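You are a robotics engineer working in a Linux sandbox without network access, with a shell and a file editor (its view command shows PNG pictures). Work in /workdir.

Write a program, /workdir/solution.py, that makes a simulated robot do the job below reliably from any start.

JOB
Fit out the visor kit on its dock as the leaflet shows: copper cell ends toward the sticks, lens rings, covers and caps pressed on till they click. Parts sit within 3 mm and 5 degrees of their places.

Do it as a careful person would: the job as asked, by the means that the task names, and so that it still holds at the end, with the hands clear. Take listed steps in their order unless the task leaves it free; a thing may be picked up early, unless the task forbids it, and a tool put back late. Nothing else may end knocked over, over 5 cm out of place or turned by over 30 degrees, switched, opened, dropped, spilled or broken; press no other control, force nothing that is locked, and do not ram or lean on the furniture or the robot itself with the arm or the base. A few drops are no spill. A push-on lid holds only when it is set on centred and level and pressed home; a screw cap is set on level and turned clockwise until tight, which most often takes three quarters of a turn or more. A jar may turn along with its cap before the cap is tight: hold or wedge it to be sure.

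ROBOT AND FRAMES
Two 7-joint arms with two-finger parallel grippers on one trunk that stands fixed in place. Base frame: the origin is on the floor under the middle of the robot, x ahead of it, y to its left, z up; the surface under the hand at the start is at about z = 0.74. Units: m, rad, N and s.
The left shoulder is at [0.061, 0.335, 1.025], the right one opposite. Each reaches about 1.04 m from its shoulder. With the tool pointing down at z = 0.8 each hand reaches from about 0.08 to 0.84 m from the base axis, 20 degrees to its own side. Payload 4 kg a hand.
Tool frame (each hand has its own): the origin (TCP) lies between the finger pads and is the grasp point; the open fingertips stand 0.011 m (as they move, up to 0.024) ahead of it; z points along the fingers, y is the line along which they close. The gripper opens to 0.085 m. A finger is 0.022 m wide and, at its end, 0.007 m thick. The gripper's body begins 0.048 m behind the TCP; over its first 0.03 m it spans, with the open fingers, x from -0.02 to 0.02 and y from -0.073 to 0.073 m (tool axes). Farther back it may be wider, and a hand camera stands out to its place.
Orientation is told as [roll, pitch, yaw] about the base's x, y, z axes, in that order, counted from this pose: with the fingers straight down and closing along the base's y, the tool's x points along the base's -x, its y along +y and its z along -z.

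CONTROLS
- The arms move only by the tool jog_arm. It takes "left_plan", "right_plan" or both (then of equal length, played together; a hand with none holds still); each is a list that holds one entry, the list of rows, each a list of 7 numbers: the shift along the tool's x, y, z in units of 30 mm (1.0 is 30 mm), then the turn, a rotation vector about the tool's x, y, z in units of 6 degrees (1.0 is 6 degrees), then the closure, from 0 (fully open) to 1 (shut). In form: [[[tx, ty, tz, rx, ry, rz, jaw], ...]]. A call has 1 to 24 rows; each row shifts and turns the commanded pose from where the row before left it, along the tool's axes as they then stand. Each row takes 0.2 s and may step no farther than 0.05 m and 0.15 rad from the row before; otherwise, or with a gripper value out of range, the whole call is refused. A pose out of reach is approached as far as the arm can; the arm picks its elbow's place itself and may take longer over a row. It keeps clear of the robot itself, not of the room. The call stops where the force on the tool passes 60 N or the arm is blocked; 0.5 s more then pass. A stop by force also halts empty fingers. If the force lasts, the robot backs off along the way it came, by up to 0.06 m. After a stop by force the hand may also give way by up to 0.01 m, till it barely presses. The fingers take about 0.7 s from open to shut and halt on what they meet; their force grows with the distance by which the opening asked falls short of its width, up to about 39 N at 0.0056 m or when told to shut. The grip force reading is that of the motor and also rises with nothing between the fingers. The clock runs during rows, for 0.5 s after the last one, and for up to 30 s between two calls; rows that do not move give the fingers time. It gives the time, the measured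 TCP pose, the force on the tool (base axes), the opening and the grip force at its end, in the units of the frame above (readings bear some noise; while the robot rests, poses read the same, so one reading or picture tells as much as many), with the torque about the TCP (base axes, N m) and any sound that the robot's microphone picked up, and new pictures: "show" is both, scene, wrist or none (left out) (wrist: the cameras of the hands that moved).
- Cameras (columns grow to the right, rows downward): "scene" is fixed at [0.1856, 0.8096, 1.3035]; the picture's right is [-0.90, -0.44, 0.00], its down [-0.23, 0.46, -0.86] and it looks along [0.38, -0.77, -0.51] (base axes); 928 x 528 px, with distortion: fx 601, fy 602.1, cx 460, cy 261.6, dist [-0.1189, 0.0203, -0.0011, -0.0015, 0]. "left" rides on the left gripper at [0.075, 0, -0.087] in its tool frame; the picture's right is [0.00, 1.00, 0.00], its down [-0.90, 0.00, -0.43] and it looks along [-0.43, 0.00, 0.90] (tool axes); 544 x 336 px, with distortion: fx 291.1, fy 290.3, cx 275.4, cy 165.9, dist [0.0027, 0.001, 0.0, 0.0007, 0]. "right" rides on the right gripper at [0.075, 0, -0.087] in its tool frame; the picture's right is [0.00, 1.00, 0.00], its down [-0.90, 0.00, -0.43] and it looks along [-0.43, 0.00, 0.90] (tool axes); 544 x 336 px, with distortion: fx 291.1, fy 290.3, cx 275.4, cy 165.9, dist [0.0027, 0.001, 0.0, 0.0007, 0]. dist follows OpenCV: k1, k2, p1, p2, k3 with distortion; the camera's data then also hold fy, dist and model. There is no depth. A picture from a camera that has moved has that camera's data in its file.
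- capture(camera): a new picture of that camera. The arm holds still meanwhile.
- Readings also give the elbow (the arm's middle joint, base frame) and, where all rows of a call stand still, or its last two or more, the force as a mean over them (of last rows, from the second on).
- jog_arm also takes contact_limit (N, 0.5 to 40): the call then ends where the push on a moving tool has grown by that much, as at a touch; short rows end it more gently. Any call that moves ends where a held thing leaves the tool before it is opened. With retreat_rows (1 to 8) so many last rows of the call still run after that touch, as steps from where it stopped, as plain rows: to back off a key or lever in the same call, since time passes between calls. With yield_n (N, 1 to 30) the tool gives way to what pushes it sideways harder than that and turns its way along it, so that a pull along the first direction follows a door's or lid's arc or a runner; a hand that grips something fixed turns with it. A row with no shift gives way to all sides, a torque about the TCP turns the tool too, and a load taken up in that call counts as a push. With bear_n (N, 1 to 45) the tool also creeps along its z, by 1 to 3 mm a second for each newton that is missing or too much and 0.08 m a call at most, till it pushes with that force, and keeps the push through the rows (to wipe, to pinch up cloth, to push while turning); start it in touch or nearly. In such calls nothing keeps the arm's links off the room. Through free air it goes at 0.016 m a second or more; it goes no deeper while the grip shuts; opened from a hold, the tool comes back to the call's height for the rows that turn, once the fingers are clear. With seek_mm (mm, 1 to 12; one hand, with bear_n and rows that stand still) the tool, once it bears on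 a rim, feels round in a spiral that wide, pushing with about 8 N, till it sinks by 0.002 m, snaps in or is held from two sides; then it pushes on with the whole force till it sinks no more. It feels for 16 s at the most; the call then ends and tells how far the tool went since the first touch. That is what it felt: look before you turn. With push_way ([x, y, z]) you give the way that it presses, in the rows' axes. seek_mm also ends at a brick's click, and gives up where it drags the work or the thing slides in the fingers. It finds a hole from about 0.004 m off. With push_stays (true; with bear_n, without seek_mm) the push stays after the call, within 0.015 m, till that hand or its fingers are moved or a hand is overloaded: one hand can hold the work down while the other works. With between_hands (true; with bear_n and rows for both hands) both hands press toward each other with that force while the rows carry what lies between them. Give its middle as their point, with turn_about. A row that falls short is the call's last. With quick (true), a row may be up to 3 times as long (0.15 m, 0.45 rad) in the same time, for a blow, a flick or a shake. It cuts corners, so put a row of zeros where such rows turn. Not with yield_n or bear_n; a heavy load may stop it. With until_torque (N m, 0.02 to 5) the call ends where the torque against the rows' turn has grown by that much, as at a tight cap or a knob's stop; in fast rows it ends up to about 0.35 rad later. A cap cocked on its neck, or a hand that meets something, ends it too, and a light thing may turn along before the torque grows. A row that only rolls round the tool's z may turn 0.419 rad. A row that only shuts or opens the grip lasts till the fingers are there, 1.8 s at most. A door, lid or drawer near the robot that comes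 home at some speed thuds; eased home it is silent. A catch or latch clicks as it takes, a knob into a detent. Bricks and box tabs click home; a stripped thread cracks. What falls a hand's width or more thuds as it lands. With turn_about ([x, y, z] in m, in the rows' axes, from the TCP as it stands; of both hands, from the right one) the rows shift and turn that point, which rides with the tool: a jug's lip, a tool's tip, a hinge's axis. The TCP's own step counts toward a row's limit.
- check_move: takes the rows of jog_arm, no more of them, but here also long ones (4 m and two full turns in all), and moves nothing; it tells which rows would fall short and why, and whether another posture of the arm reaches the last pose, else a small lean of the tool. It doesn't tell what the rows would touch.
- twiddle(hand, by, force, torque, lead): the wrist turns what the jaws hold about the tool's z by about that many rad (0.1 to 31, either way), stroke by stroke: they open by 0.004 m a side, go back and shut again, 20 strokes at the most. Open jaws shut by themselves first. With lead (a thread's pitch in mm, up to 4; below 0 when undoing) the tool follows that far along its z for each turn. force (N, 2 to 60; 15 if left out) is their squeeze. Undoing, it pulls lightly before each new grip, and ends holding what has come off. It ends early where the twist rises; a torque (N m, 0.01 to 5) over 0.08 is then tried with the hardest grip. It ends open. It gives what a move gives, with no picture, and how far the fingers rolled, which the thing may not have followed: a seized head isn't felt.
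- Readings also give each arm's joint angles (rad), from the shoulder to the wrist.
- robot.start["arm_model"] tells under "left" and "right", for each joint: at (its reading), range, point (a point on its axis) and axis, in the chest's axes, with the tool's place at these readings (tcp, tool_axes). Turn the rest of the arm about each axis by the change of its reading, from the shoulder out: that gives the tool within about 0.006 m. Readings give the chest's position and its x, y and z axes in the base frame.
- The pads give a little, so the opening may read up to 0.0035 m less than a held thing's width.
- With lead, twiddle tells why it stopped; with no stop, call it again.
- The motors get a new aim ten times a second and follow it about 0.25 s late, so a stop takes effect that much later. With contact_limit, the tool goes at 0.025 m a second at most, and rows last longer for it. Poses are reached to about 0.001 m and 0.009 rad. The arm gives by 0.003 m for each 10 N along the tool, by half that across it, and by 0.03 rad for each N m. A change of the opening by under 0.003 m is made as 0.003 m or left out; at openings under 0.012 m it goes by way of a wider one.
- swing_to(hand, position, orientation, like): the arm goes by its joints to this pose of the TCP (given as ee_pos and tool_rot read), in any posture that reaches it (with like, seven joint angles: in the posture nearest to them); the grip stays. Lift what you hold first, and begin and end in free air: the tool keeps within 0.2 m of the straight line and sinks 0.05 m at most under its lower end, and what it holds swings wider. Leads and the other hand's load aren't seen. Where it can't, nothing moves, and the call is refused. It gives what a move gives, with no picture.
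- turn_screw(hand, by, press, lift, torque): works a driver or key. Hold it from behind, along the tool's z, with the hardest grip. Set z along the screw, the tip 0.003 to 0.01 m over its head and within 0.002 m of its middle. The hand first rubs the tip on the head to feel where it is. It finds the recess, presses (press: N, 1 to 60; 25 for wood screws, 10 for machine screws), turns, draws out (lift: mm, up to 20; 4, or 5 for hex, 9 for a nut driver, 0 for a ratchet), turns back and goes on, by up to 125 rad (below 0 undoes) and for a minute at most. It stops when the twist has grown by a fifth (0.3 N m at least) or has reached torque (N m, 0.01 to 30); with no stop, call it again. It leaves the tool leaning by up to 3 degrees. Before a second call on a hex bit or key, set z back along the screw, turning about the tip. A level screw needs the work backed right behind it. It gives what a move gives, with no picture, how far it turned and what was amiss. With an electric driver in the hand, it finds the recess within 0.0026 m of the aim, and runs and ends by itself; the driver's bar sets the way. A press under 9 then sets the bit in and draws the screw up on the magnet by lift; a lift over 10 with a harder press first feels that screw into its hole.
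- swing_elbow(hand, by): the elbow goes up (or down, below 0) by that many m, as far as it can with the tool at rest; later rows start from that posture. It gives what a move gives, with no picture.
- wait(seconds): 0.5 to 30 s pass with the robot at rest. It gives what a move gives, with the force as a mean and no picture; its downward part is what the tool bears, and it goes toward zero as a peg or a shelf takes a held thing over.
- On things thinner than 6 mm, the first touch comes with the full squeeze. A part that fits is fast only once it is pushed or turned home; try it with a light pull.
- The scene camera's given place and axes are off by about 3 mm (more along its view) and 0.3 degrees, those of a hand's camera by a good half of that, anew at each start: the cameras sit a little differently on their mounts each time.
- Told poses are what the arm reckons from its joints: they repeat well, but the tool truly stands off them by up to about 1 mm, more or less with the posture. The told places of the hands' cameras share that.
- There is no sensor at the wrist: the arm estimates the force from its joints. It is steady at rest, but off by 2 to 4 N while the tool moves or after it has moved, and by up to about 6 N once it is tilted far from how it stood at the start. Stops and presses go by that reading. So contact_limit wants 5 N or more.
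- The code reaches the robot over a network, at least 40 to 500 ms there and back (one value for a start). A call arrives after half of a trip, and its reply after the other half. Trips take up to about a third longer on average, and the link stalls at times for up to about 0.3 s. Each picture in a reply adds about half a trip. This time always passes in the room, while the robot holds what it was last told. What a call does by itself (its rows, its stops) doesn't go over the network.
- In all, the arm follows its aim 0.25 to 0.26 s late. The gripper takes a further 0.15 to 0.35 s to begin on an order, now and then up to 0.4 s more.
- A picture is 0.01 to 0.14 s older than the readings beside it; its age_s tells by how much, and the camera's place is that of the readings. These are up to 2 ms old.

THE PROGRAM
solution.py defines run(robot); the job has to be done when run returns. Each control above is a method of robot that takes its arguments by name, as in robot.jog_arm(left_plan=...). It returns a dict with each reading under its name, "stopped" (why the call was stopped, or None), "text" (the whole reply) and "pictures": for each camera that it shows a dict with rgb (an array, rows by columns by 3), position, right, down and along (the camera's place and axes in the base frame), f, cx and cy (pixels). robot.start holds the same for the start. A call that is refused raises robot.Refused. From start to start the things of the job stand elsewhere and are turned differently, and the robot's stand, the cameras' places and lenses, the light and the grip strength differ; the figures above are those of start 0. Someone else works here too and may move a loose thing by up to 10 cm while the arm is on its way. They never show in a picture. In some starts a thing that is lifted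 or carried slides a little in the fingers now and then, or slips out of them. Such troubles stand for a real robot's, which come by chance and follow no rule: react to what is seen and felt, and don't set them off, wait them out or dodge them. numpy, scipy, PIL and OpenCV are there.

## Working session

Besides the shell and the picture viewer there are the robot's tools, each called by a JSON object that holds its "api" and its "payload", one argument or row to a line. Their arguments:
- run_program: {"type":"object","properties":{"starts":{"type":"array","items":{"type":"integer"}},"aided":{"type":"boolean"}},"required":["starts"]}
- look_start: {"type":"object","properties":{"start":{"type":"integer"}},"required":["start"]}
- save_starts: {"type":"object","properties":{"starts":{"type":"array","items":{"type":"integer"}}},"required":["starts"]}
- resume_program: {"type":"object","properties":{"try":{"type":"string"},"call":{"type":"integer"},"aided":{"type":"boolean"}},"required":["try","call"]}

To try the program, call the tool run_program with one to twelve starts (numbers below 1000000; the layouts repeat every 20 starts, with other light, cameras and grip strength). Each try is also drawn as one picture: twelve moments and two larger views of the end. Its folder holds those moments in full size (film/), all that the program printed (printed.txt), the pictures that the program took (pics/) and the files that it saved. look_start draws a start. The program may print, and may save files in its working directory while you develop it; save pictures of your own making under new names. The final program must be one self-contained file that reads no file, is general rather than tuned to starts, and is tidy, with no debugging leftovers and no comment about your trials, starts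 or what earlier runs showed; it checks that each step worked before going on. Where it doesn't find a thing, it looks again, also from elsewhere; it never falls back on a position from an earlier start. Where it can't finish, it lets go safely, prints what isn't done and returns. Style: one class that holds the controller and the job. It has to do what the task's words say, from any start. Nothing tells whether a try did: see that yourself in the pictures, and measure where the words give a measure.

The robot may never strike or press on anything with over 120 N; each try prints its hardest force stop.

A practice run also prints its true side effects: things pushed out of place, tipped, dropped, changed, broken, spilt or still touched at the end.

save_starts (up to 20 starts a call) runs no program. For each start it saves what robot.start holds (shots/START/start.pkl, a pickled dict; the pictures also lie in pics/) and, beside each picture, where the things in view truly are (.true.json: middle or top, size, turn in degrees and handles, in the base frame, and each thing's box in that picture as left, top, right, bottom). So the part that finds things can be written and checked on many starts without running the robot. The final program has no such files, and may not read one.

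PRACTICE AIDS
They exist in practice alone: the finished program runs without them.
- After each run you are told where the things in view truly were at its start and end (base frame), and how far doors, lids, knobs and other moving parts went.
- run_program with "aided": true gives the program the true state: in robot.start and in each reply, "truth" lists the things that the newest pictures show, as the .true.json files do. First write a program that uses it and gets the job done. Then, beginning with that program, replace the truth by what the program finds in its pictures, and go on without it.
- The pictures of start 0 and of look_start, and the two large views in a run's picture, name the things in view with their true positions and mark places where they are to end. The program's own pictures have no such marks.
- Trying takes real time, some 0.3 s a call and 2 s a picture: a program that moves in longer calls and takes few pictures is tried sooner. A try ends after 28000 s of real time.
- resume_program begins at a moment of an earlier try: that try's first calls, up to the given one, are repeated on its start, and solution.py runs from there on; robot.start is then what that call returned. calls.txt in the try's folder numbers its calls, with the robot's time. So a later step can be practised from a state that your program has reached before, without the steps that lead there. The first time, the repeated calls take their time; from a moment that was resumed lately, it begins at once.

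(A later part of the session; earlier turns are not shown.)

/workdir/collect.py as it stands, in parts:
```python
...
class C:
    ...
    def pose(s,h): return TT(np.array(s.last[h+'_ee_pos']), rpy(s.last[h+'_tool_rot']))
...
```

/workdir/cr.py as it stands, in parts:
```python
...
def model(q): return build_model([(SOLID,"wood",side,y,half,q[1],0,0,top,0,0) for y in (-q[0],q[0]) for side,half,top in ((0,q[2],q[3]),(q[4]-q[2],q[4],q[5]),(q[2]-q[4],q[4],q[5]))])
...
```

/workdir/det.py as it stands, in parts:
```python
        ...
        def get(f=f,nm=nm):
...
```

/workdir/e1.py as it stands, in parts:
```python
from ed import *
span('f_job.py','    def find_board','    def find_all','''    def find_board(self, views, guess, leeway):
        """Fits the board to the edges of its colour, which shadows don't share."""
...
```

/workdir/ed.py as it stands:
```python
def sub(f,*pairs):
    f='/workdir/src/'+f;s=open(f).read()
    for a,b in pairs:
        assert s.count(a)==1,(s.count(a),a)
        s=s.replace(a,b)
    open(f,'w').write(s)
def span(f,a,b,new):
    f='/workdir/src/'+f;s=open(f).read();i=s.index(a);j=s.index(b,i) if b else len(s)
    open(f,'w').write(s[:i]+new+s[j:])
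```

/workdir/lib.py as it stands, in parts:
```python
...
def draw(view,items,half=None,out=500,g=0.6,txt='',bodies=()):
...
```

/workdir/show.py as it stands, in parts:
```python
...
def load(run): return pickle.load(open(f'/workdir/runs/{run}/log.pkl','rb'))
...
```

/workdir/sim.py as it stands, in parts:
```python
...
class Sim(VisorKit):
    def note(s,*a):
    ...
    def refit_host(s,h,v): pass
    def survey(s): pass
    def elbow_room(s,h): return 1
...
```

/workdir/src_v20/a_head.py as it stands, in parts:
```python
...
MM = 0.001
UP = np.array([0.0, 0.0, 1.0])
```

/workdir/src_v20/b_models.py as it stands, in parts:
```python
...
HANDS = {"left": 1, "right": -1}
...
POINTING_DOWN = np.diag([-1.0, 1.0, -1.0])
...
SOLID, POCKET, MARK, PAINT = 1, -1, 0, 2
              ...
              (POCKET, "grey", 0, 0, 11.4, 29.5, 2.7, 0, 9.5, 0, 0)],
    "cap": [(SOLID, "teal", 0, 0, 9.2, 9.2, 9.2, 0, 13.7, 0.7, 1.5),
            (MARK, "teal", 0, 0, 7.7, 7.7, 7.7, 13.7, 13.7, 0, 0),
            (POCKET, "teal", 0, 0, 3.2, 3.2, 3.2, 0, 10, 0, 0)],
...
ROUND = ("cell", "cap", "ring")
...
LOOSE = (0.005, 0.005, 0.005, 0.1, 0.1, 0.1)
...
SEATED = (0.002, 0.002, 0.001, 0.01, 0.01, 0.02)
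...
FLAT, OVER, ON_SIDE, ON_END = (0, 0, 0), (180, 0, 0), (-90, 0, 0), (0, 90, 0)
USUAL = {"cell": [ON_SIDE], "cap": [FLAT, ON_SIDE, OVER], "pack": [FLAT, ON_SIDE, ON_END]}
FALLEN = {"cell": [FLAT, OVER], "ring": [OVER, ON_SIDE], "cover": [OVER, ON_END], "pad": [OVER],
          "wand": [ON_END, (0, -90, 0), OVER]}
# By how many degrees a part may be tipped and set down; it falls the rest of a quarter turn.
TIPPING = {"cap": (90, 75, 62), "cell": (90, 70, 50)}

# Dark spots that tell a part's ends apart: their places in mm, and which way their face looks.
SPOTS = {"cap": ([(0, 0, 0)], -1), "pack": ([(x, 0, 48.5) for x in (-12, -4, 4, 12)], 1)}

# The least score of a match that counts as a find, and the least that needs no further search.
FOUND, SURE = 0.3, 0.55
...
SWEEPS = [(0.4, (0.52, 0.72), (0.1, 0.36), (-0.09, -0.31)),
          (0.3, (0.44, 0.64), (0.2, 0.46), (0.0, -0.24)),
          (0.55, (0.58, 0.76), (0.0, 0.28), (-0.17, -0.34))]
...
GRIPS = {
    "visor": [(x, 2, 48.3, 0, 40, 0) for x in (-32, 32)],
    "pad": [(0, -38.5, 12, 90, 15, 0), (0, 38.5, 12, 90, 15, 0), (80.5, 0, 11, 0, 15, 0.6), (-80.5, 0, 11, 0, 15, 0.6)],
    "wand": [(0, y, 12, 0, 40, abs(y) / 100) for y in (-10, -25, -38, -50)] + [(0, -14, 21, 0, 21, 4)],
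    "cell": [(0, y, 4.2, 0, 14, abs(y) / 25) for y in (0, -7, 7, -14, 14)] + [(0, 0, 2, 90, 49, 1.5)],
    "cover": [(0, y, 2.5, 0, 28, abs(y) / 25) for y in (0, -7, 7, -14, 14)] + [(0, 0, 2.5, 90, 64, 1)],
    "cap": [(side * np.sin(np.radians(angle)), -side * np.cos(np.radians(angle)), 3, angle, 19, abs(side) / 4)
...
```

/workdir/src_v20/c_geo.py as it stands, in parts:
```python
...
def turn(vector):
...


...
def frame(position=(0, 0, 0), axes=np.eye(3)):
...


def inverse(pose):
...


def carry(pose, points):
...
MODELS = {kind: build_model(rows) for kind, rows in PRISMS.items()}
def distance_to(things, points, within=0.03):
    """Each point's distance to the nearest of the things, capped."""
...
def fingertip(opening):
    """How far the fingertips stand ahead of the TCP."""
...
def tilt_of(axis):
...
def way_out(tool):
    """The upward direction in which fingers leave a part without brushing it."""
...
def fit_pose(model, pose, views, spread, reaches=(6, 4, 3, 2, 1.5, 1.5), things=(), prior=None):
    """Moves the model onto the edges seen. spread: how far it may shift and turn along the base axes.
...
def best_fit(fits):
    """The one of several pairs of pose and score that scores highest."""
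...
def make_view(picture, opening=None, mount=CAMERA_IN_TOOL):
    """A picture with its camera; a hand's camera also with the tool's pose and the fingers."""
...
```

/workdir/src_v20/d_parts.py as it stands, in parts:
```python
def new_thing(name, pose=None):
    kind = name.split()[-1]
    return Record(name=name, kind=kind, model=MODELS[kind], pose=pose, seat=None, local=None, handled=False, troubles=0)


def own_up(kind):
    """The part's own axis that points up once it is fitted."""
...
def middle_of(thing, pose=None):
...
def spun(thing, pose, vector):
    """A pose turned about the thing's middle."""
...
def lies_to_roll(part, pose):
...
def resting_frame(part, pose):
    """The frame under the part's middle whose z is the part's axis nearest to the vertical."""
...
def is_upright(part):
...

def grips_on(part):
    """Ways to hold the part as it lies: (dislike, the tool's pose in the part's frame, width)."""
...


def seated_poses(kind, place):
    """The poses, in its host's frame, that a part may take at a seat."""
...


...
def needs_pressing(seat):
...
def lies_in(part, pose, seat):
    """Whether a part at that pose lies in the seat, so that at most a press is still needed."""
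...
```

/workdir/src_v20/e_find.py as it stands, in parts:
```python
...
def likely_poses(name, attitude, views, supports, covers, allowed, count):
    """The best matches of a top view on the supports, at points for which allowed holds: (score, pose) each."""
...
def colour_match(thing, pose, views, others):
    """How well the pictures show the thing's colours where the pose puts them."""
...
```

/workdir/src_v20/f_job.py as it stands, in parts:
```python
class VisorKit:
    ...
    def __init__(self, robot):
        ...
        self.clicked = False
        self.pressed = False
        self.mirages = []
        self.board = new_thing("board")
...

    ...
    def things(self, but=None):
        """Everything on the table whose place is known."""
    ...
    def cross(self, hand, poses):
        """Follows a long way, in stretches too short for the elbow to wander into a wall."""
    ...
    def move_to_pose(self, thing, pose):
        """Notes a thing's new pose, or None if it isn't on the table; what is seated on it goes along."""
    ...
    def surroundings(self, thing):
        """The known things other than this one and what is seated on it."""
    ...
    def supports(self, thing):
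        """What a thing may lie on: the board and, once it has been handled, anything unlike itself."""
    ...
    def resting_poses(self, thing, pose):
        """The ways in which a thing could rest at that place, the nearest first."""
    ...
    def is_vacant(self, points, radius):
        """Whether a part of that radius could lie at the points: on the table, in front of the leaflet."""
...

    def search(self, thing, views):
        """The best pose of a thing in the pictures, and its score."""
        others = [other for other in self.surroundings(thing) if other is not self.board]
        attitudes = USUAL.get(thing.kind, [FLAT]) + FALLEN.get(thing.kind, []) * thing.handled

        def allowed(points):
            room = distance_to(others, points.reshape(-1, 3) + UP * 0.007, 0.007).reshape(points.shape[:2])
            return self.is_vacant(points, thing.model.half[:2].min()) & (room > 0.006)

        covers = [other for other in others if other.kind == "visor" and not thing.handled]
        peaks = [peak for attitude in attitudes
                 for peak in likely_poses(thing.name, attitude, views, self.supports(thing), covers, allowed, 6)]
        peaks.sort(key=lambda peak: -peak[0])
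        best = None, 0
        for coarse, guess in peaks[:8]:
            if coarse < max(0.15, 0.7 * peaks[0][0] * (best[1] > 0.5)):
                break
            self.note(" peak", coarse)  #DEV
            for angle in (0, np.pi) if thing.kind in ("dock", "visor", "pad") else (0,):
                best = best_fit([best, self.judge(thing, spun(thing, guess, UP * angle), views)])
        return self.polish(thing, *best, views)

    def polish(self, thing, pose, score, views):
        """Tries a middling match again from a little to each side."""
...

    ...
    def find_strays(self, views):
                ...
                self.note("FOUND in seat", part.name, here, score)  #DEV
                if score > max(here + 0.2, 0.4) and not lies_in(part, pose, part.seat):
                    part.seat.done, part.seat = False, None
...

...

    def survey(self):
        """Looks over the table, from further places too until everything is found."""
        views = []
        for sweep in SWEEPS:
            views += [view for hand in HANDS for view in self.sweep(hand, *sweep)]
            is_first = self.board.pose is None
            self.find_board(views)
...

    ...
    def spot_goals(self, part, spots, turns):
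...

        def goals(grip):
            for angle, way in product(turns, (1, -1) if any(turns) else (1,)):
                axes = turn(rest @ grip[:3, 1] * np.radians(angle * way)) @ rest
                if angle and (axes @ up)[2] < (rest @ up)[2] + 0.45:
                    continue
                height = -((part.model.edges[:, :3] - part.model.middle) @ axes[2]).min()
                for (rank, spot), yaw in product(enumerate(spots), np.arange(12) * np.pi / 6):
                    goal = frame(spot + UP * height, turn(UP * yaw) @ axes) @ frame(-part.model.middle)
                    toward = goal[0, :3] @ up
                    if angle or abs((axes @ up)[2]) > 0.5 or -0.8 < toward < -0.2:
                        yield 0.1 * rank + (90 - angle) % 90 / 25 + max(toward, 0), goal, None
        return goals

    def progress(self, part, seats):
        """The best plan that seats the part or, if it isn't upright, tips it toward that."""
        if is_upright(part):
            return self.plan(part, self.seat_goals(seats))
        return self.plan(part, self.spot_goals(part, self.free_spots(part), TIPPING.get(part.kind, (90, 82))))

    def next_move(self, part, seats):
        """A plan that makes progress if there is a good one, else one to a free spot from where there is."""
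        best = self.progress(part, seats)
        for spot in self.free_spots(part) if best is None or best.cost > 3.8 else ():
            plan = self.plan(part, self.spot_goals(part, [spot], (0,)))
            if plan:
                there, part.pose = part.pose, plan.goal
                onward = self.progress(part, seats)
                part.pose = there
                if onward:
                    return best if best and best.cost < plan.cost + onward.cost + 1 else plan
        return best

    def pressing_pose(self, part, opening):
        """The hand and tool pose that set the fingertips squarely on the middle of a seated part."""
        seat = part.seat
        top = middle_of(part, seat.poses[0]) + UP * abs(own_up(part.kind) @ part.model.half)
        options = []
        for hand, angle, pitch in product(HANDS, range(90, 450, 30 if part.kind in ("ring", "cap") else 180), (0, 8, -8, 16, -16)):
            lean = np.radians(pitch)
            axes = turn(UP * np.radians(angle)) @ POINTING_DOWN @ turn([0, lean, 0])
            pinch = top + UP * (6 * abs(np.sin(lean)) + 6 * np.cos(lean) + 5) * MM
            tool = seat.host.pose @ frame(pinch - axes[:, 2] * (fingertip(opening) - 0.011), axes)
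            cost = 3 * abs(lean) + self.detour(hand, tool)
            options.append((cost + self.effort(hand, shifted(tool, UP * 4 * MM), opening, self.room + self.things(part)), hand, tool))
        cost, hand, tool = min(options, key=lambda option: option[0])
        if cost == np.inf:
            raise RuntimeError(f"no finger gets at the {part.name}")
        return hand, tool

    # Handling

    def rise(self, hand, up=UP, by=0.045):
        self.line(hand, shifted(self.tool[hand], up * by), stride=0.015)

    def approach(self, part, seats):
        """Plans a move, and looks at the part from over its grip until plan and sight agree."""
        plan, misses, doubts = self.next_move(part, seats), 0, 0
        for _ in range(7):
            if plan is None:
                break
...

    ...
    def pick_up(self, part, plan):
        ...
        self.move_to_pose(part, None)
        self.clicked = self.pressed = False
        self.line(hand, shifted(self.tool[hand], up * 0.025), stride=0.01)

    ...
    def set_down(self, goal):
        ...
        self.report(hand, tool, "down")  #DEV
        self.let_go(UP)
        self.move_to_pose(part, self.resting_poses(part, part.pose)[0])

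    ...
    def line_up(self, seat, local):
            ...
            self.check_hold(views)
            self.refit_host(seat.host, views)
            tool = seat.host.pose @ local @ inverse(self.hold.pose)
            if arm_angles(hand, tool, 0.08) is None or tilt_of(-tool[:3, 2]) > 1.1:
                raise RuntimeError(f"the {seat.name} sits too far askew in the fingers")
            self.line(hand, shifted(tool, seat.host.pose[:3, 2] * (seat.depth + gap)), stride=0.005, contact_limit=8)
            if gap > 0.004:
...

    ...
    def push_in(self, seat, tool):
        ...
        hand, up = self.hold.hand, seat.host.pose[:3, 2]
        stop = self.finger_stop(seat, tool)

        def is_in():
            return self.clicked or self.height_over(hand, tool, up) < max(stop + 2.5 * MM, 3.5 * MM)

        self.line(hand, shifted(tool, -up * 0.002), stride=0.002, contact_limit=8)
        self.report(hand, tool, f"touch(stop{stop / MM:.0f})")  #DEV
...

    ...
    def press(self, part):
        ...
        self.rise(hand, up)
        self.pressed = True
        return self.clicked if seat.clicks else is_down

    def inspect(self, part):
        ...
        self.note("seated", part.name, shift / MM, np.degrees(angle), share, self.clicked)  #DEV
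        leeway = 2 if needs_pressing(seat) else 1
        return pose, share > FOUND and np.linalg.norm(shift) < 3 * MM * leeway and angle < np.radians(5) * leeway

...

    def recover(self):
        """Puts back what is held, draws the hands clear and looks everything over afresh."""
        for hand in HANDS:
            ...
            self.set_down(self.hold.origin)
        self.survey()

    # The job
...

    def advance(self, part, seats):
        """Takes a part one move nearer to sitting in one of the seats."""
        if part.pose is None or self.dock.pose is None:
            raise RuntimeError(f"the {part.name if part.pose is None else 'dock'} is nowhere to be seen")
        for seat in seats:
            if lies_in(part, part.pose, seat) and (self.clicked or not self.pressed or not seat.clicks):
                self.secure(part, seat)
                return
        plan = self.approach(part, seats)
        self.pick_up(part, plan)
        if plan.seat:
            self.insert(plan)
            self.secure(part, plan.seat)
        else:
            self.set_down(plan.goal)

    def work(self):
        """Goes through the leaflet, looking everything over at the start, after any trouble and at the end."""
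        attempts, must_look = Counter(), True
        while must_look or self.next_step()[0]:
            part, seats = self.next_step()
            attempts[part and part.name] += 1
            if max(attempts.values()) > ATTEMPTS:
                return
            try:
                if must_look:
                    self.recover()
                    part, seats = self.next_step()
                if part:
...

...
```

```bash
cd /workdir && python3 - <<'E'
from ed import *
span('f_job.py','    def search(self, thing, views):','    def polish(','''    def search(self, thing, views):
        """The best pose of a thing in the pictures, and its score."""
        others = [other for other in self.surroundings(thing) if other is not self.board]
        covers = [other for other in others if other.kind == "visor" and not thing.handled]

        def allowed(points):
            room = distance_to(others, points.reshape(-1, 3) + UP * 0.007, 0.007).reshape(points.shape[:2])
            return self.is_vacant(points, thing.model.half[:2].min()) & (room > 0.006)

        best = None, 0
        for attitudes in (USUAL.get(thing.kind, [FLAT]), FALLEN.get(thing.kind, []) * thing.handled):
            peaks = [peak for attitude in attitudes
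                     for peak in likely_poses(thing.name, attitude, views, self.supports(thing), covers, allowed, 6)]
            peaks.sort(key=lambda peak: -peak[0])
            for coarse, guess in peaks[:8]:
                if coarse < max(0.15, 0.7 * peaks[0][0] * (best[1] > 0.5)):
                    break
                self.note(" peak", coarse)  #DEV
                for angle in (0, np.pi) if thing.kind in ("dock", "visor", "pad") else (0,):
                    best = best_fit([best, self.judge(thing, spun(thing, guess, UP * angle), views)])
        return self.polish(thing, *best, views)

''')
E
python3 sv.py 020_48 389 411 wand 0 | grep -v refine | cut -c1-120 | head -16;  python3 sv.py 020_48 389 411 wand 0 | tail -1
```

```text
8 [ 0.56 -0.15  0.78] [([0.52, -0.119, 0.788], -103.0, 0), ([0.559, 0.113, 0.778], -89.0, 0)]
 peak 0.49
  cand wand 0.7 0.49 [ 520.06 -119.8   787.66] [0.   0.01 1.  ]
 peak 0.48
  cand wand 0.2 0.14 [580.85  86.92 787.55] [0.01 0.   1.  ]
 peak 0.47
  cand wand 0.17 0.11 [ 569.69 -142.04  788.57] [-0.   -0.01  1.  ]
 peak 0.45
  cand wand 0.19 0.1 [561.57  71.84 851.44] [-0.01  0.    1.  ]
 peak 0.44
  cand wand 0.23 0.12 [531.84  86.41 787.28] [ 0.   -0.01  1.  ]
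 peak 0.42
  cand wand 0.15 0.1 [465.48 -76.55 762.09] [ 0.15 -0.08  0.99]
 peak 0.59
  cand wand 0.1 0.09 [867.62 284.37 754.39] [ 0.52 -0.   -0.85]
 peak 0.59
0.4891541027407372 [ 0.52 -0.12  0.79]
```

```bash
cd /workdir && grep -v -E "refine|cand|peak" runs/020_start57/notes.txt | awk '$1>=780 && $1<1130' | grep -E "TROUBLE|plan|FOUND (in seat )?(wand|pack)|reloc" | sed 's/  */ /g' | cut -c1-110 | head -24; python3 - <<'E'
import pickle,numpy as np
L=pickle.load(open('runs/020_start57/log.pkl','rb'));print([(round(e['t']),e['hand'][0]) for e in L[-8:]])
print([(u['name'],u['centre'],u['yaw'],u['tilt']) for u in L[-1]['truth'] if u['centre'][1]<-.1])
L=pickle.load(open('runs/020_start58/log.pkl','rb'));print([(round(e['t']),e['hand'][0],[(u['centre'],u['yaw'],u['tilt']) for u in e['truth'] if 'cap' in u['name'] and u['centre'][1]<0]) for e in L if 1100<e['t']<1125])
E
grep -E "cap" runs/020_start58/notes.txt | awk '$1>=990 && $1<1125' | grep -v refine | sed 's/  */ /g' | cut -c1-110 | tail -22
```

```text
784 relocated cell 0.66 [ 0.54 -1.07 0.05] [ 0. -1. 0.]
813 TROUBLE the wand is not where it was
861 FOUND pack 0.87 [ 733.95 -219.47 773.11] [0. 0. 1.]
861 FOUND in seat wand 0.66 0
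861 FOUND in seat wand 0.0824 0.42
861 TROUBLE no grip on the wand
918 FOUND wand 0.47 [ 693.1 -247.53 768.56] [ 1. -0. -0.]
918 FOUND pack 0.85 [ 733.85 -220.05 772.7 ] [0. 0. 1.]
918 FOUND in seat wand 0.67 0
918 TROUBLE no grip on the wand
976 FOUND wand 0.49 [ 690.91 -247.81 770.54] [ 0.98 0.12 -0.18]
976 FOUND pack 0.87 [ 733.74 -219.67 772.86] [0. 0. 1.]
976 FOUND in seat wand 0.64 0
976 TROUBLE no grip on the wand
1036 FOUND wand 0.5 [ 693.01 -247.58 768.6 ] [ 1. -0. -0.]
1036 FOUND pack 0.88 [ 733.69 -220.21 772.69] [0. 0. 1.]
1036 FOUND in seat wand 0.65 0
1036 TROUBLE no grip on the wand
1093 FOUND wand 0.49 [ 693.2 -247.48 768.63] [ 1. -0. -0.]
1093 FOUND pack 0.81 [ 733.73 -220.05 772.66] [ 0. -0. 1.]
1093 FOUND in seat wand 0.65 0
1093 TROUBLE no grip on the wand
[(1637, 'l'), (1639, 'l'), (1644, 'l'), (1646, 'l'), (1651, 'r'), (1654, 'r'), (1657, 'r'), (1660, 'r')]
[('power pack', [0.733, -0.219, 0.773], -25.0, 0), ('control wand', [0.683, -0.25, 0.769], -177.0, 90), ('battery cell', [0.781, -0.387, 0.747], -32.0, 164), ('cell cover', [0.533, -0.141, 0.755], 133.0, 0), ('stick cap', [0.699, -0.155, 0.756], 95.0, 0)]
[(1110, 'r', [([0.75, -0.26, 0.749], -180.0, 90)]), (1111, 'r', [([0.75, -0.26, 0.749], -180.0, 90)]), (1119, 'r', [([0.75, -0.26, 0.749], -180.0, 90)])]
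998 cand cap 0.68 0.57 [ 750.37 -259.76 746.83] [-0. 0. 1.]
998 cand cap 0.76 0.63 [736.39 350.86 755.69] [-0. 0. 1.]
998 FOUND cap 0.57 [ 750.37 -259.76 746.83] [-0. 0. 1.]
998 FOUND cap 0.63 [736.39 350.86 755.69] [-0. 0. 1.]
1105 plan cap right 1.54 0.014 True 0.0069 0.34
1111 cand cap 0.52 0.44 [ 750.5 -258. 746.9] [-0. -0. 1.]
1111 cand cap 0.52 0.44 [ 750.51 -258.03 746.9 ] [-0. -0. 1.]
1111 cand cap 0.46 0.39 [ 750.39 -258.47 746.86] [-0. 0. -1.]
1111 cand cap 0.5 0.41 [ 749.52 -258.65 749.19] [-0. -1. 0.]
1111 cand cap 0.35 0.23 [ 745.45 -258.44 749.19] [ 0. -1. 0.]
1111 cand cap 0.31 0.24 [ 753.16 -257.52 746.86] [0. 0. 1.]
1111 cand cap 0.32 0.19 [ 753.54 -257.84 750.28] [-0. -0.71 -0.71]
1111 cand cap 0.25 0.15 [ 745.79 -268.66 749.2 ] [-0. -1. -0.]
1111 cand cap 0.41 0.3 [ 753.17 -259.76 749.19] [ 0. -1. 0.]
1111 cand cap 0.52 0.44 [ 750.51 -258.07 746.9 ] [-0. -0. 1.]
1111 cand cap 0.47 0.26 [ 750.4 -257.83 750.28] [-0. -0.71 -0.71]
1111 cand cap 0.51 0.43 [ 750.5 -258.01 746.9 ] [-0. -0. 1.]
1111 cand cap 0.51 0.43 [ 750.51 -258.06 746.9 ] [-0. -0. 1.]
1111 relocated cap 0.49 [0.13 1.76 0.07] [-0. -0. 1.]
1119 hover cap 0.33
```

```bash
cd /workdir && Z=3 O=1 python3 ms.py 020_58:1109.5 020_58:1111.4 020_58:1119 && cp v/a.png v/b.png && python3 ms.py 020_57:1651 020_57:1654 020_57:1657 && python3 -c "
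import cv2,numpy as np
a=cv2.imread('v/a.png');b=cv2.imread('v/b.png');cv2.imwrite('v/a.png',np.vstack([np.hstack([b[:336],b[336:,:544]]),np.hstack([a[:336],a[336:,:544]])]))"
```

```text
(no output)
```

View /workdir/v/a.png

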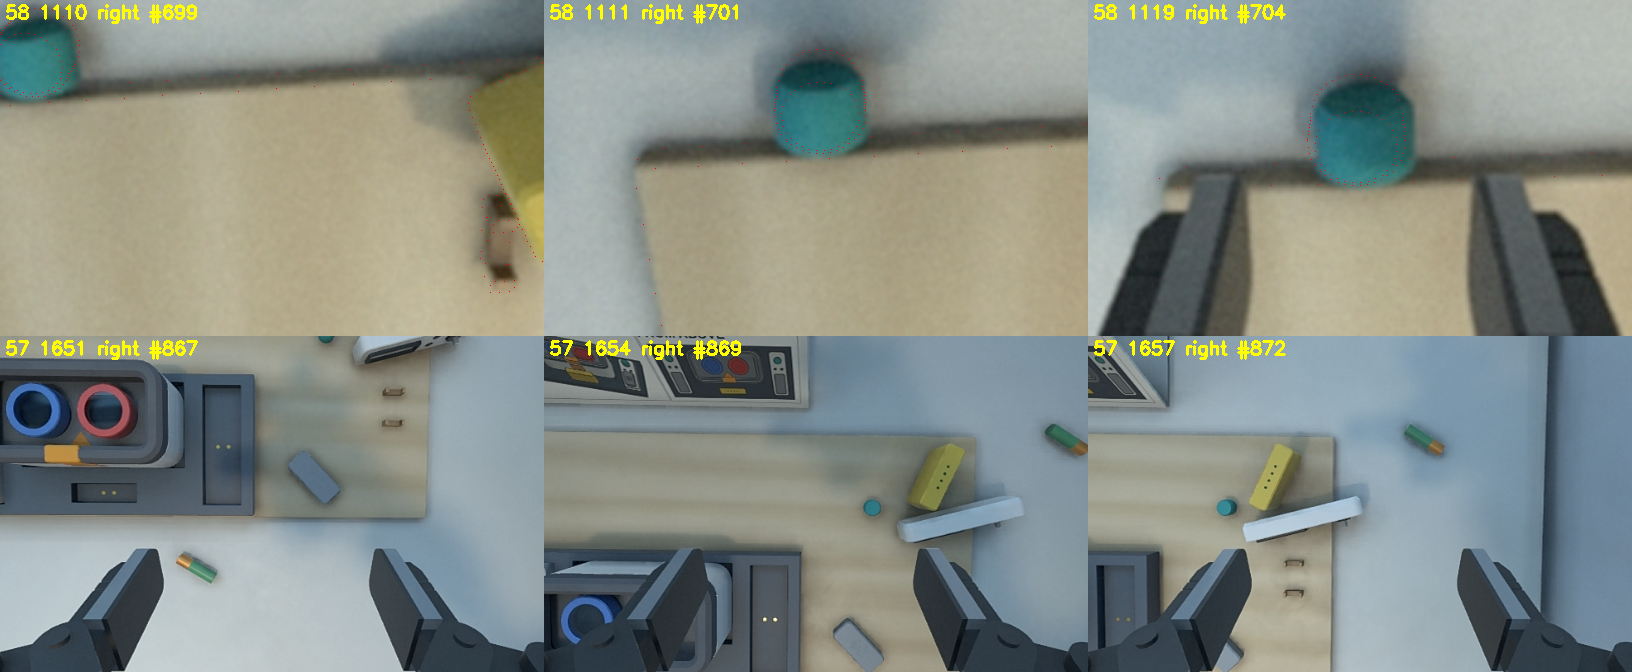

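```bash
cd /workdir && cat > cc.py <<'E'
from sv import *
det.VERB=0;A=[]
for f in sorted(glob.glob('runs/01[27]*/notes.txt')+glob.glob('runs/020*/notes.txt')):
    d=f[:-10];L=pickle.load(open(d+'/log.pkl','rb'))
    for l in open(f):
        w=l.split()
        if w[1:3] not in (['seated','cell'],['seated','wand']): continue
        t=float(w[0]);es=[e for e in L if e['t']<=t+.6][-2:];vs=[make_view(e['pic'],e['opening'],e['mount']) for e in es]
        T=[new_thing(n,p) for n,p in es[-1]['things']];wand=min([x for x in T if x.name=='wand'],key=lambda x:np.linalg.norm(middle_of(x)-vs[0].tool[:3,3]))
        T=[x for x in T if x.name!='cell'];wand.pose=fit_pose(wand.model,wand.pose,vs,SEATED,things=[x for x in T if x is not wand])[0]
        c=new_thing('cell',wand.pose@seated_poses('cell',(0,-28,19.4))[0])
        A.append((w[2],colour_match(c,c.pose,vs,T),colour_match(c,spun(c,c.pose,UP*np.pi),vs,T)))
for k in('cell','wand'):
    a=np.array([x[1:] for x in A if x[0]==k]);print(k,len(a),np.sort(a[:,0]).round(2),'flipped max',a[:,1].max().round(2))
E
python3 cc.py; python3 sv.py 020_58 1109 1112 cap 0 | tail -1;python3 sv.py 020_58 1109 1112 cap 1 | tail -1
```

```text
cell 41 [0.08 0.57 0.57 0.6  0.6  0.62 0.64 0.66 0.67 0.7  0.72 0.72 0.72 0.72 0.72 0.72 0.72 0.72 0.72 0.73 0.73 0.74 0.74 0.74 0.74 0.74 0.76 0.77 0.77 0.77 0.78 0.78 0.78 0.78 0.78 0.78 0.79 0.79 0.8
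 0.81 0.81] flipped max 0.65
wand 54 [0.03 0.03 0.03 0.04 0.04 0.04 0.04 0.04 0.04 0.04 0.04 0.04 0.04 0.04 0.04 0.04 0.04 0.04 0.04 0.04 0.04 0.04 0.04 0.05 0.05 0.05 0.05 0.05 0.05 0.05 0.05 0.05 0.05 0.05 0.05 0.05 0.05 0.05 0.05
 0.05 0.05 0.05 0.05 0.05 0.05 0.05 0.06 0.06 0.06 0.06 0.06 0.06 0.07 0.07] flipped max 0.03
0.4378290384090342 [ 0.75 -0.26  0.75]
0.039503699073082925 [ 0.73 -0.26  0.75]
```

```bash
cd /workdir && sed -i 's/^for k in/        if w[2]=="cell" and A[-1][1]<.3: print(d,l,A[-1],middle_of(wand),vs[0].tool[:3,3],[u for u in es[-1]["truth"] if "battery" in u["name"]])\nfor k in/' cc.py && python3 cc.py | head -3
```

```text
runs/012_start15 395 seated cell [0.63 0.81 3.35] 0.41 0.65 0
 ('cell', np.float64(0.08262597555796482), np.float64(0.6480617027911575)) [ 0.48 -0.17  0.78] [ 0.51 -0.17  0.86] [{'name': 'battery cell', 'centre': [0.535, 0.089, 0.782], 'size': [0.014, 0.05, 0.014], 'yaw': 84.0, 'tilt': 21, 'foot_top_z': [0.772, 0.793]}, {'name': 'battery cell', 'centre': [0.506, -0.17, 0.781], 'size': [0.014, 0.05, 0.014], 'yaw': 90.0, 'tilt': 116, 'foot_top_z': [0.77, 0.791]}]
cell 41 [0.08 0.57 0.57 0.6  0.6  0.62 0.64 0.66 0.67 0.7  0.72 0.72 0.72 0.72 0.72 0.72 0.72 0.72 0.72 0.73 0.73 0.74 0.74 0.74 0.74 0.74 0.76 0.77 0.77 0.77 0.78 0.78 0.78 0.78 0.78 0.78 0.79 0.79 0.8
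```

```bash
cd /workdir && python3 - <<'E'
from ed import *
# grips on parts that are not upright
span('d_parts.py','def grips_on(part):','def seated_poses(','''def fallen_grips(part, rest):
    """Where a part that isn't upright is gripped, in the form of GRIPS; rest is its resting frame."""
    size = 2 * np.abs(rest[:3, :3].T @ part.model.half) / MM
    lying = np.abs(own_up(part.kind) @ rest[:3, :3])
    angles = range(0, 180, 15) if part.kind in ROUND and abs(rest[2, 2]) > 0.5 else (0, 90)
    for angle, lift, aside in product(angles, (0, 2.5), (0, -0.2, 0.2)):
        across = int(angle == 90)
        by_top_and_foot = lying[across] > 0.5
        if size[across] < 75 and (aside == 0 or size[1 - across] > 60) and not (by_top_and_foot and part.kind in ROUND):
            x, y = np.eye(2)[1 - across] * size[:2] * aside
            dislike = lift / 4 + 0.7 - size[across] / 100 + 2 * abs(aside) + 2 * by_top_and_foot
            yield x, y, max(2, size[2] - 18) + lift, angle, size[across], dislike


def grips_on(part):
    """Ways to hold the part as it lies: (dislike, the tool's pose in the part's frame, width)."""
    rest = inverse(part.pose) @ resting_frame(part, part.pose)
    sites, pitches = GRIPS[part.kind], (0, 10, 20, 30, 40)
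    if not is_upright(part):
        sites, pitches = fallen_grips(part, rest), (0, 10, 20, 28, 34, 41, 49, 56)
    for (x, y, floor, angle, width, dislike), flip, pitch in product(sites, (0, 180), {*pitches, *-np.array(pitches)}):
        lean = np.radians(pitch)
        axes = turn(UP * np.radians(angle + 90 + flip)) @ POINTING_DOWN @ turn([0, lean, 0])
        pinch = np.array([x, y, floor + 6 * abs(np.sin(lean)) + 6 * np.cos(lean) + 5]) * MM
        yield dislike, rest @ frame(pinch - axes[:, 2] * (fingertip(width * MM) - 0.011), axes), width * MM


''')
E
python3 - <<'E'
from lib import *
for k in ('wand','visor','cover','pad','pack'):
    m=MODELS[k];print(k,m.half*2000,m.middle*1000)
E
```

```text
wand [ 39.7 129.6  30.5] [ 0.    0.   15.25]
visor [176.2  92.2  56. ] [ 0.  0. 28.]
cover [27.8 64.  11.9] [0.   0.   5.95]
pad [176.   92.   25.5] [ 0.    0.   12.75]
pack [69.8 20.  48.5] [ 0.    0.   24.25]
```

```bash
cd /workdir && python3 - <<'E'
from ed import *
span('d_parts.py','def fallen_grips(part, rest):','def grips_on(part):','''def fallen_grips(part, rest):
    """Where a part that isn't upright is gripped, in the form of GRIPS; rest is its resting frame."""
    points = carry(inverse(rest), part.model.edges[:, :3]) / MM
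    is_round, rolls = part.kind in ROUND, lies_to_roll(part, part.pose)
    floor = max(2, points[:, 2].max() / 2 - 8 if rolls else points[:, 2].max() - 18)
    for angle in range(0, 180, 15 if is_round and not rolls else 90):
        across, along = turn(UP * np.radians(angle)).T[:2]
        by_top_and_foot = abs(own_up(part.kind) @ rest[:3, :3] @ across) > 0.5
        length = np.ptp(points @ along)
        for aside in (0, -0.2, 0.2) if length > 60 else (0,):
            pinched = points[(np.abs(points @ along - aside * length) < 11) & (points[:, 2] > floor)] @ across
            if len(pinched) and 5 < np.ptp(pinched) < 75 and not (by_top_and_foot and is_round):
                x, y, _ = along * aside * length + across * (pinched.min() + pinched.max()) / 2
                dislike = 0.7 - np.ptp(pinched) / 100 + 2 * abs(aside) + 2 * by_top_and_foot
                yield from ((x, y, floor + lift, angle, np.ptp(pinched), dislike + lift / 4) for lift in (0, 2.5))


''')
sub('b_models.py',('''for y in (0, -7, 7, -14, 14)] + [(0, 0, 2, 90, 49, 1.5)],''','''for y in (0, -7, 7, -14, 14)]
            + [(x, 0, 2, 90, 49, 1.5 + abs(x) / 5) for x in (0, -6, 6)],'''))
span('f_job.py','        def goals(grip):\n            for angle, way','    def progress(','''        def goals(grip):
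            closing = rest @ grip[:3, 1]
            tips = [closing * angle * way for angle in turns for way in (1, -1)][:None if any(turns) else 1]
            if any(turns) and abs(closing @ rest @ up) > 0.5:
                tips = [np.cross(rest @ up, UP) * TOPPLING]
            for tip in tips:
                angle, axes = np.linalg.norm(tip), turn(np.radians(tip)) @ rest
                if angle and (axes @ up)[2] < (rest @ up)[2] + 0.45:
                    continue
                height = -((part.model.edges[:, :3] - part.model.middle) @ axes[2]).min()
                for (rank, spot), yaw in product(enumerate(spots), np.arange(12) * np.pi / 6):
                    goal = frame(spot + UP * height, turn(UP * yaw) @ axes) @ frame(-part.model.middle)
                    toward = goal[0, :3] @ up
                    if angle or abs((axes @ up)[2]) > 0.5 or -0.8 < toward < -0.2:
                        yield 0.1 * rank + round(90 - angle) % 90 / 25 + max(toward, 0), goal, None
        return goals

''')
sub('b_models.py',('''TIPPING = {"cap": (90, 75, 62), "cell": (90, 70, 50)}
''','''TIPPING = {"cap": (90, 75, 62), "cell": (90, 70, 50)}

# By how many degrees a part that can only be gripped by its top and foot is leant, to topple onto its foot.
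TOPPLING = 36
'''))
span('f_job.py','    def next_move(self, part, seats):','    def pressing_pose(','''    def next_move(self, part, seats):
        """A plan that makes progress if there is a good one, else one to a free spot from where there is.

        Without seats, a plan that only takes the part out of the way."""
        if not seats:
            spots = [spot for spot in self.free_spots(part) if np.linalg.norm(spot - middle_of(part)) > 0.08]
            return self.plan(part, self.spot_goals(part, spots, (0,)))
        best = self.progress(part, seats)
        for spot in self.free_spots(part) if best is None or best.cost > 3.8 else ():
            plan = self.plan(part, self.spot_goals(part, [spot], (0,)))
            if plan:
                there, part.pose = part.pose, plan.goal
                onward = self.progress(part, seats)
                part.pose = there
                if onward:
                    return best if best and best.cost < plan.cost + onward.cost + 1 else plan
        return best

    def lying_about(self, but):
        return [part for part in self.parts if part is not but and part.pose is not None and not part.seat]

    def occupant(self, part, seat):
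        """Another loose part that takes up room in the seat, if any."""
        room = carry(seat.host.pose @ seat.poses[0], part.model.edges[:, :3])
        inside = np.vstack([room, (room + room.mean(axis=0)) / 2])
        return next((other for other in self.lying_about(part) if distance_to([other], inside).min() < 0), None)

    def hindrance(self, part, seats):
        """The loose part without which there would be a move for this one, if any."""
        places = [middle_of(part), *(carry(seat.host.pose, seat.poses[0][:3, 3]) for seat in seats)]
        for other in self.lying_about(part):
            if distance_to([other], np.array(places), 0.12).min() < 0.12:
                there, other.pose = other.pose, None
                plan = self.next_move(part, seats)
                other.pose = there
                if plan and self.next_move(other, []):
                    return other
        return None

''')
sub('f_job.py',
('''    def approach(self, part, seats):
        """Plans a move, and looks at the part from over its grip until plan and sight agree."""
        plan, misses, doubts = self.next_move(part, seats), 0, 0
''','''    def approach(self, part, seats, plan):
        """Looks at the part from over its grip, and plans anew, until plan and sight agree."""
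        misses, doubts = 0, 0
'''),
('''        self.clicked = self.pressed = False
''','''        self.clicked = part.pressed = False
'''),
('''        self.pressed = False
        self.mirages''','''        self.mirages'''),
('''        self.pressed = True
''','''        part.pressed = True
'''),
('''        self.let_go(UP)
        self.move_to_pose(part, self.resting_poses(part, part.pose)[0])''','''        self.let_go(way_out(tool))
        self.move_to_pose(part, self.resting_poses(part, part.pose)[0])'''),
('''        stop = self.finger_stop(seat, tool)

        def is_in():
            return self.clicked or self.height_over(hand, tool, up) < max(stop + 2.5 * MM, 3.5 * MM)
''','''        stop = self.finger_stop(seat, tool)
        enough = seat.depth - MM if seat.name == "cell" else max(stop + 2.5 * MM, 3.5 * MM)

        def is_in():
            return self.clicked or self.height_over(hand, tool, up) < enough
'''),
('''        self.refit_host(seat.host, views)
        pose, share = fit_pose(part.model, part.pose, views, (0.003,)''','''        self.refit_host(seat.host, views)
        if part.kind == "cell":
            self.note("seated cell", colour_match(part, part.pose, views, self.things(part)))  #DEV
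            return part.pose, colour_match(part, part.pose, views, self.things(part)) > FOUND
        pose, share = fit_pose(part.model, part.pose, views, (0.003,)'''),
('''        leeway = 2 if needs_pressing(seat) else 1
''','''        leeway = 2 if seat.clicks else 1
'''),
('''if thing.kind in ("dock", "visor", "pad") else (0,):''','''if thing.kind in ("dock", "visor", "pad", "cap") else (0,):'''),
('''score > max(here + 0.2, 0.4) and''','''score > max(here + 0.15, 0.35) and'''),
('''    def survey(self):
        """Looks over the table, from further places too until everything is found."""
        views = []
        for sweep in SWEEPS:
            views += [view for hand in HANDS for view in self.sweep(hand, *sweep)]
''','''    def survey(self, least):
        """Looks over the table in at least so many rounds, and in further ones until everything is found."""
        views = []
        for count, sweep in enumerate(SWEEPS, 1):
            views += [view for hand in HANDS for view in self.sweep(hand, *sweep)]
            if count < min(least, len(SWEEPS)):
                continue
'''),
('''    def recover(self):
        """Puts back what is held, draws the hands clear and looks everything over afresh."""''','''    def recover(self, troubles):
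        """Puts back what is held, draws the hands clear and looks everything over, the more the more troubles."""'''),
('''        self.survey()
''','''        self.survey(1 + troubles // 3)
'''),
('''                    self.recover()
''','''                    self.recover(part.troubles if part else 0)
'''),
)
span('f_job.py','    def advance(self, part, seats):','    def work(self):','''    def advance(self, part, seats):
        """Takes a part one move nearer to sitting in one of the seats, or clears its way."""
        if part.pose is None or self.dock.pose is None:
            raise RuntimeError(f"the {part.name if part.pose is None else 'dock'} is nowhere to be seen")
        for seat, other in product(seats, self.lying_about(None)):
            is_stuck = seat.clicks and other.pressed and not self.clicked
            if other.name == part.name and lies_in(other, other.pose, seat) and not is_stuck:
                self.secure(other, seat)
                return
        free = [seat for seat in seats if not self.occupant(part, seat)]
        plan = self.next_move(part, free) if free else None
        if plan is None:
            other = self.hindrance(part, free) if free else self.occupant(part, seats[0])
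            if other is None:
                raise RuntimeError(f"no grip on the {part.name}")
            part, free, plan = other, [], self.next_move(other, [])
        plan = self.approach(part, free, plan)
        self.pick_up(part, plan)
        if plan.seat:
            self.insert(plan)
            self.secure(part, plan.seat)
        else:
            self.set_down(plan.goal)

''')
sub('d_parts.py',('''    return Record(name=name, kind=kind, model=MODELS[kind], pose=pose, seat=None, local=None, handled=False, troubles=0)''','''    return Record(name=name, kind=kind, model=MODELS[kind], pose=pose, seat=None, local=None,
                  handled=False, pressed=False, troubles=0)'''))
E
sed -i 's/def survey(s): pass/def survey(s,n): pass/' sim.py
python3 sv.py 020_58 1109 1112 cap 0 | grep -v refine | cut -c1-100
```

```text
2 [ 0.75 -0.26  0.75] [([0.736, 0.349, 0.756], -119.0, 0), ([0.75, -0.26, 0.749], -180.0, 90)]
 peak 0.8
  cand cap 0.52 0.44 [ 750.51 -258.03  746.9 ] [-0. -0.  1.]
  cand cap 0.52 0.44 [ 750.51 -258.03  746.9 ] [0. 0. 1.]
 peak 0.8
  cand cap 0.46 0.39 [ 750.39 -258.47  746.86] [-0.  0. -1.]
  cand cap 0.46 0.39 [ 750.39 -258.47  746.86] [ 0. -0. -1.]
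 peak 0.76
  cand cap 0.5 0.41 [ 749.52 -258.65  749.19] [-0. -1.  0.]
  cand cap 0.37 0.32 [ 750.77 -260.26  749.21] [ 0. -1.  0.]
 peak 0.48
  cand cap 0.35 0.23 [ 745.45 -258.44  749.19] [ 0. -1.  0.]
  cand cap 0.39 0.26 [ 745.14 -258.71  749.19] [ 0. -1. -0.]
 peak 0.47
  cand cap 0.31 0.24 [ 753.16 -257.52  746.86] [0. 0. 1.]
  cand cap 0.31 0.23 [ 753.16 -257.52  746.86] [-0. -0.  1.]
 peak 0.47
  cand cap 0.32 0.19 [ 753.54 -257.84  750.28] [-0.   -0.71 -0.71]
  cand cap 0.32 0.19 [ 753.54 -257.84  750.28] [-0.   -0.71 -0.71]
 peak 0.46
  cand cap 0.25 0.15 [ 745.79 -268.66  749.2 ] [-0. -1. -0.]
  cand cap 0.21 0.13 [ 745.81 -268.62  749.2 ] [ 0. -1.  0.]
 peak 0.46
  cand cap 0.41 0.3 [ 753.17 -259.76  749.19] [ 0. -1.  0.]
  cand cap 0.33 0.22 [ 754.6  -258.66  749.2 ] [-0. -1. -0.]
  cand cap 0.51 0.44 [ 750.5  -258.01  746.9 ] [0. 0. 1.]
  cand cap 0.51 0.44 [ 750.51 -258.06  746.9 ] [0. 0. 1.]
  cand cap 0.52 0.44 [ 750.51 -258.07  746.9 ] [0. 0. 1.]
  cand cap 0.47 0.26 [ 750.4  -257.83  750.28] [-0.   -0.71 -0.71]
0.4431512130347193 [ 0.75 -0.26  0.75]
```

```bash
cd /workdir && cat > c1.py <<'E'
from sv import *
det.VERB=0
k,vs,es=state('020_58',1109,1112);th=[p for p in k.parts if p.name=='cap'][0];ims=[]
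for yaw in (0,np.pi):
    g=frame((.75,-.26,.7492),turn(UP*yaw)@turn([-np.pi/2,0,0]))@frame(-th.model.middle)
    p,s=k.judge(th,g,vs);f,fs=fit_pose(th.model,g,vs,LOOSE,things=k.things(th));print(s,middle_of(th,p)*1000,p[:3,2],fs,middle_of(th,f)*1000,f[:3,2])
    ims+=[draw(v,[(th.model,q)],out=380,half=22,bodies=k.things(th)) for q in (p,f) for v in vs]
grid(ims,'v/a.png',4)
E
python3 c1.py
```

```text
0.6387003537377344 [ 750.3  -259.3   749.14] [-0.  1. -0.] 0.863058 [ 750.41 -258.83  748.17] [-0.    1.   -0.08]
0.7966001381068932 [ 750.29 -259.87  749.04] [ 0.01 -1.    0.  ] 0.96035373 [ 750.43 -259.38  747.77] [ 0.   -1.    0.01]
```

View /workdir/v/a.png

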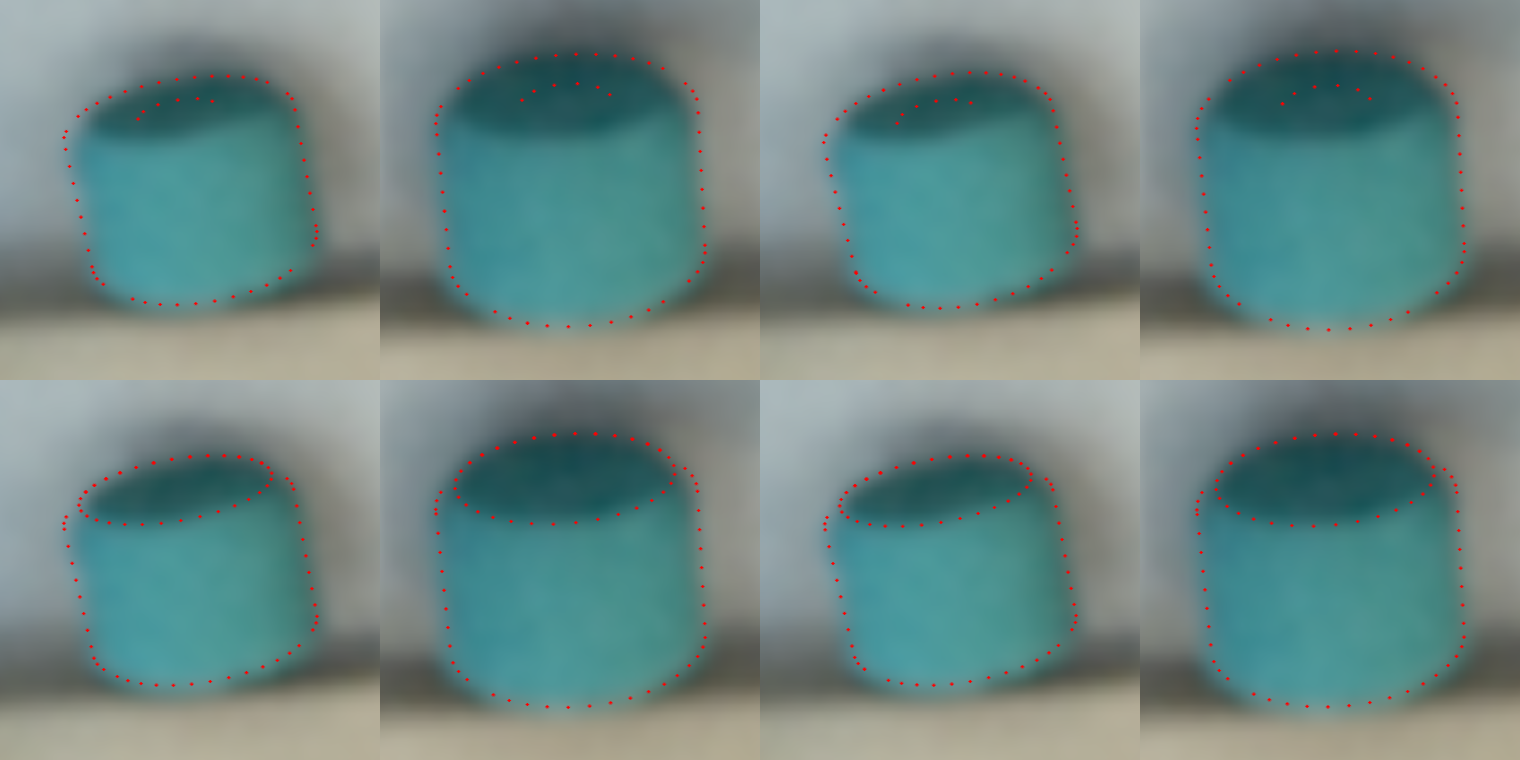

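```bash
cd /workdir && python3 - <<'E'
from ed import *
sub('b_models.py',('''(SOLID, "teal", 0, 0, 9.2, 9.2, 9.2, 0, 13.7, 0.7, 1.5),
            (MARK, "teal", 0, 0, 7.7, 7.7, 7.7, 13.7, 13.7, 0, 0),''','''(SOLID, "teal", 0, 0, 9.15, 9.15, 9.15, 0, 13.4, 0, 1.45),
            (MARK, "teal", 0, 0, 7.7, 7.7, 7.7, 13.4, 13.4, 0, 0),'''))
sub('f_job.py',('''("dock", "visor", "pad", "cap") else (0,):
                    best = best_fit([best, self.judge(thing, spun(thing, guess, UP * angle), views)])
        return self.polish(thing, *best, views)
''','''("dock", "visor", "pad") else (0,):
                    best = best_fit([best, self.judge(thing, spun(thing, guess, UP * angle), views)])
        if thing.kind == "cap" and best[1] > 0.15:
            best = self.try_attitudes(thing, *best, views)
        return self.polish(thing, *best, views)

    def try_attitudes(self, thing, pose, score, views):
        """Tries a stubby part at its place standing either way up and lying in every direction."""
        ways = [FLAT, OVER, *((-90, 0, yaw) for yaw in range(0, 360, 30))]
        guesses = [frame(middle_of(thing, pose), Rotation.from_euler("xyz", way, degrees=True).as_matrix()) for way in ways]
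        return best_fit([(pose, score)] + [self.judge(thing, guess @ frame(-thing.model.middle), views) for guess in guesses])
'''))
E
cat > cb.py <<'E'
"""cap close-up benchmark on robot logs"""
from sv import *
det.VERB=0;half=int(sys.argv[1]);i=0;S=[]
for f in sorted(glob.glob('runs/01[27]*/notes.txt')+glob.glob('runs/02*/notes.txt')):
    d=f[:-10];run=d[5:8]+'_'+d[14:];L=pickle.load(open(d+'/log.pkl','rb'))
    for l in open(f):
        w=l.split()
        if w[1:3]!=['relocated','cap']: continue
        i+=1
        if i%2!=half: continue
        t=float(w[0]);es=[e for e in L if e['t']<=t+.6][-2:]
        if not es[0]['truth']: continue
        k,vs,es=state(run,es[0]['t'],es[1]['t']);tcp=vs[-1].tool[:3,3]
        th=min([p for p in k.parts if p.name=='cap' and p.pose is not None],key=lambda p:np.linalg.norm((middle_of(p)-tcp)[:2]))
        u=min([u for u in es[-1]['truth'] if u['name']=='stick cap'],key=lambda u:np.linalg.norm(u['centre']-middle_of(th)))
        N=[];k.note=lambda *a:N.append(a);th.pose=frame(middle_of(th))@frame(-th.model.middle);t0=time.time();ok=k.relocate(th,vs)
        sc=[a[2] for a in N if a[0]=='relocated'][0];e=np.linalg.norm(middle_of(th)-u['centre'])/MM;tl=np.degrees(tilt_of(th.pose[:3,2]))
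        other=max([a[3] for a in N if a[0]=='  cand' and abs(np.degrees(np.arccos(np.clip(a[5][2],-1,1)))-u['tilt'])>45]+[0])
        S.append(sc)
        if not ok or e>2.5 or abs(tl-u['tilt'])>5 or u['tilt']>5 or other>sc-.05: print(run,int(t),'sc %.2f other %.2f err %.1f tilt %.0f/%d'%(sc,other,e,tl,u['tilt']),'yaw %.0f/%.0f'%(np.degrees(np.arctan2(th.pose[1,2],th.pose[0,2])),u['yaw']) if 45<u['tilt']<135 else '',flush=True)
print(len(S),np.percentile(S,[0,10,50]).round(2),time.time()-t0)
E
time bash both.sh cb.py
```

```text
017_25 626 sc 0.82 other 0.53 err 0.7 tilt 90/90 yaw 91/0
017_25 699 sc 0.81 other 0.41 err 0.7 tilt 90/90 yaw 91/1
017_30 632 sc 0.57 other 0.41 err 9.7 tilt 90/90 yaw -1/-94
017_30 769 sc 0.78 other 0.46 err 3.4 tilt 90/90 yaw 122/-147
017_36 641 sc 0.89 other 0.54 err 0.7 tilt 180/180 
017_36 692 sc 0.84 other 0.47 err 0.7 tilt 90/90 yaw 105/15
017_38 580 sc 0.74 other 0.71 err 0.3 tilt 0/0 
020_47 648 sc 0.66 other 0.56 err 2.5 tilt 0/0 
020_50 759 sc 0.73 other 0.45 err 0.5 tilt 90/90 yaw -4/-94
020_50 818 sc 0.81 other 0.61 err 0.7 tilt 180/180 
020_58 1111 sc 0.79 other 0.42 err 0.3 tilt 90/90 yaw -90/-180
22 [0.57 0.73 0.8 ] 4.720636606216431
017_23 679 sc 0.71 other 0.69 err 3.2 tilt 1/0 
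017_25 655 sc 0.83 other 0.61 err 1.3 tilt 180/180 
017_30 728 sc 0.55 other 0.39 err 9.7 tilt 90/90 yaw -1/88
017_36 652 sc 0.74 other 0.52 err 0.4 tilt 180/180 
017_38 548 sc 0.92 other 0.50 err 0.9 tilt 90/90 yaw -90/-180
020_47 702 sc 0.67 other 0.61 err 2.6 tilt 1/0 
020_50 795 sc 0.75 other 0.56 err 3.2 tilt 179/180 
020_50 884 sc 0.83 other 0.44 err 0.2 tilt 90/90 yaw 120/30
020_58 1207 sc 0.67 other 0.42 err 0.6 tilt 90/90 yaw 169/80
23 [0.55 0.66 0.8 ] 5.520589590072632
real	2m11.348s
user	4m8.372s
sys	0m2.357s
```

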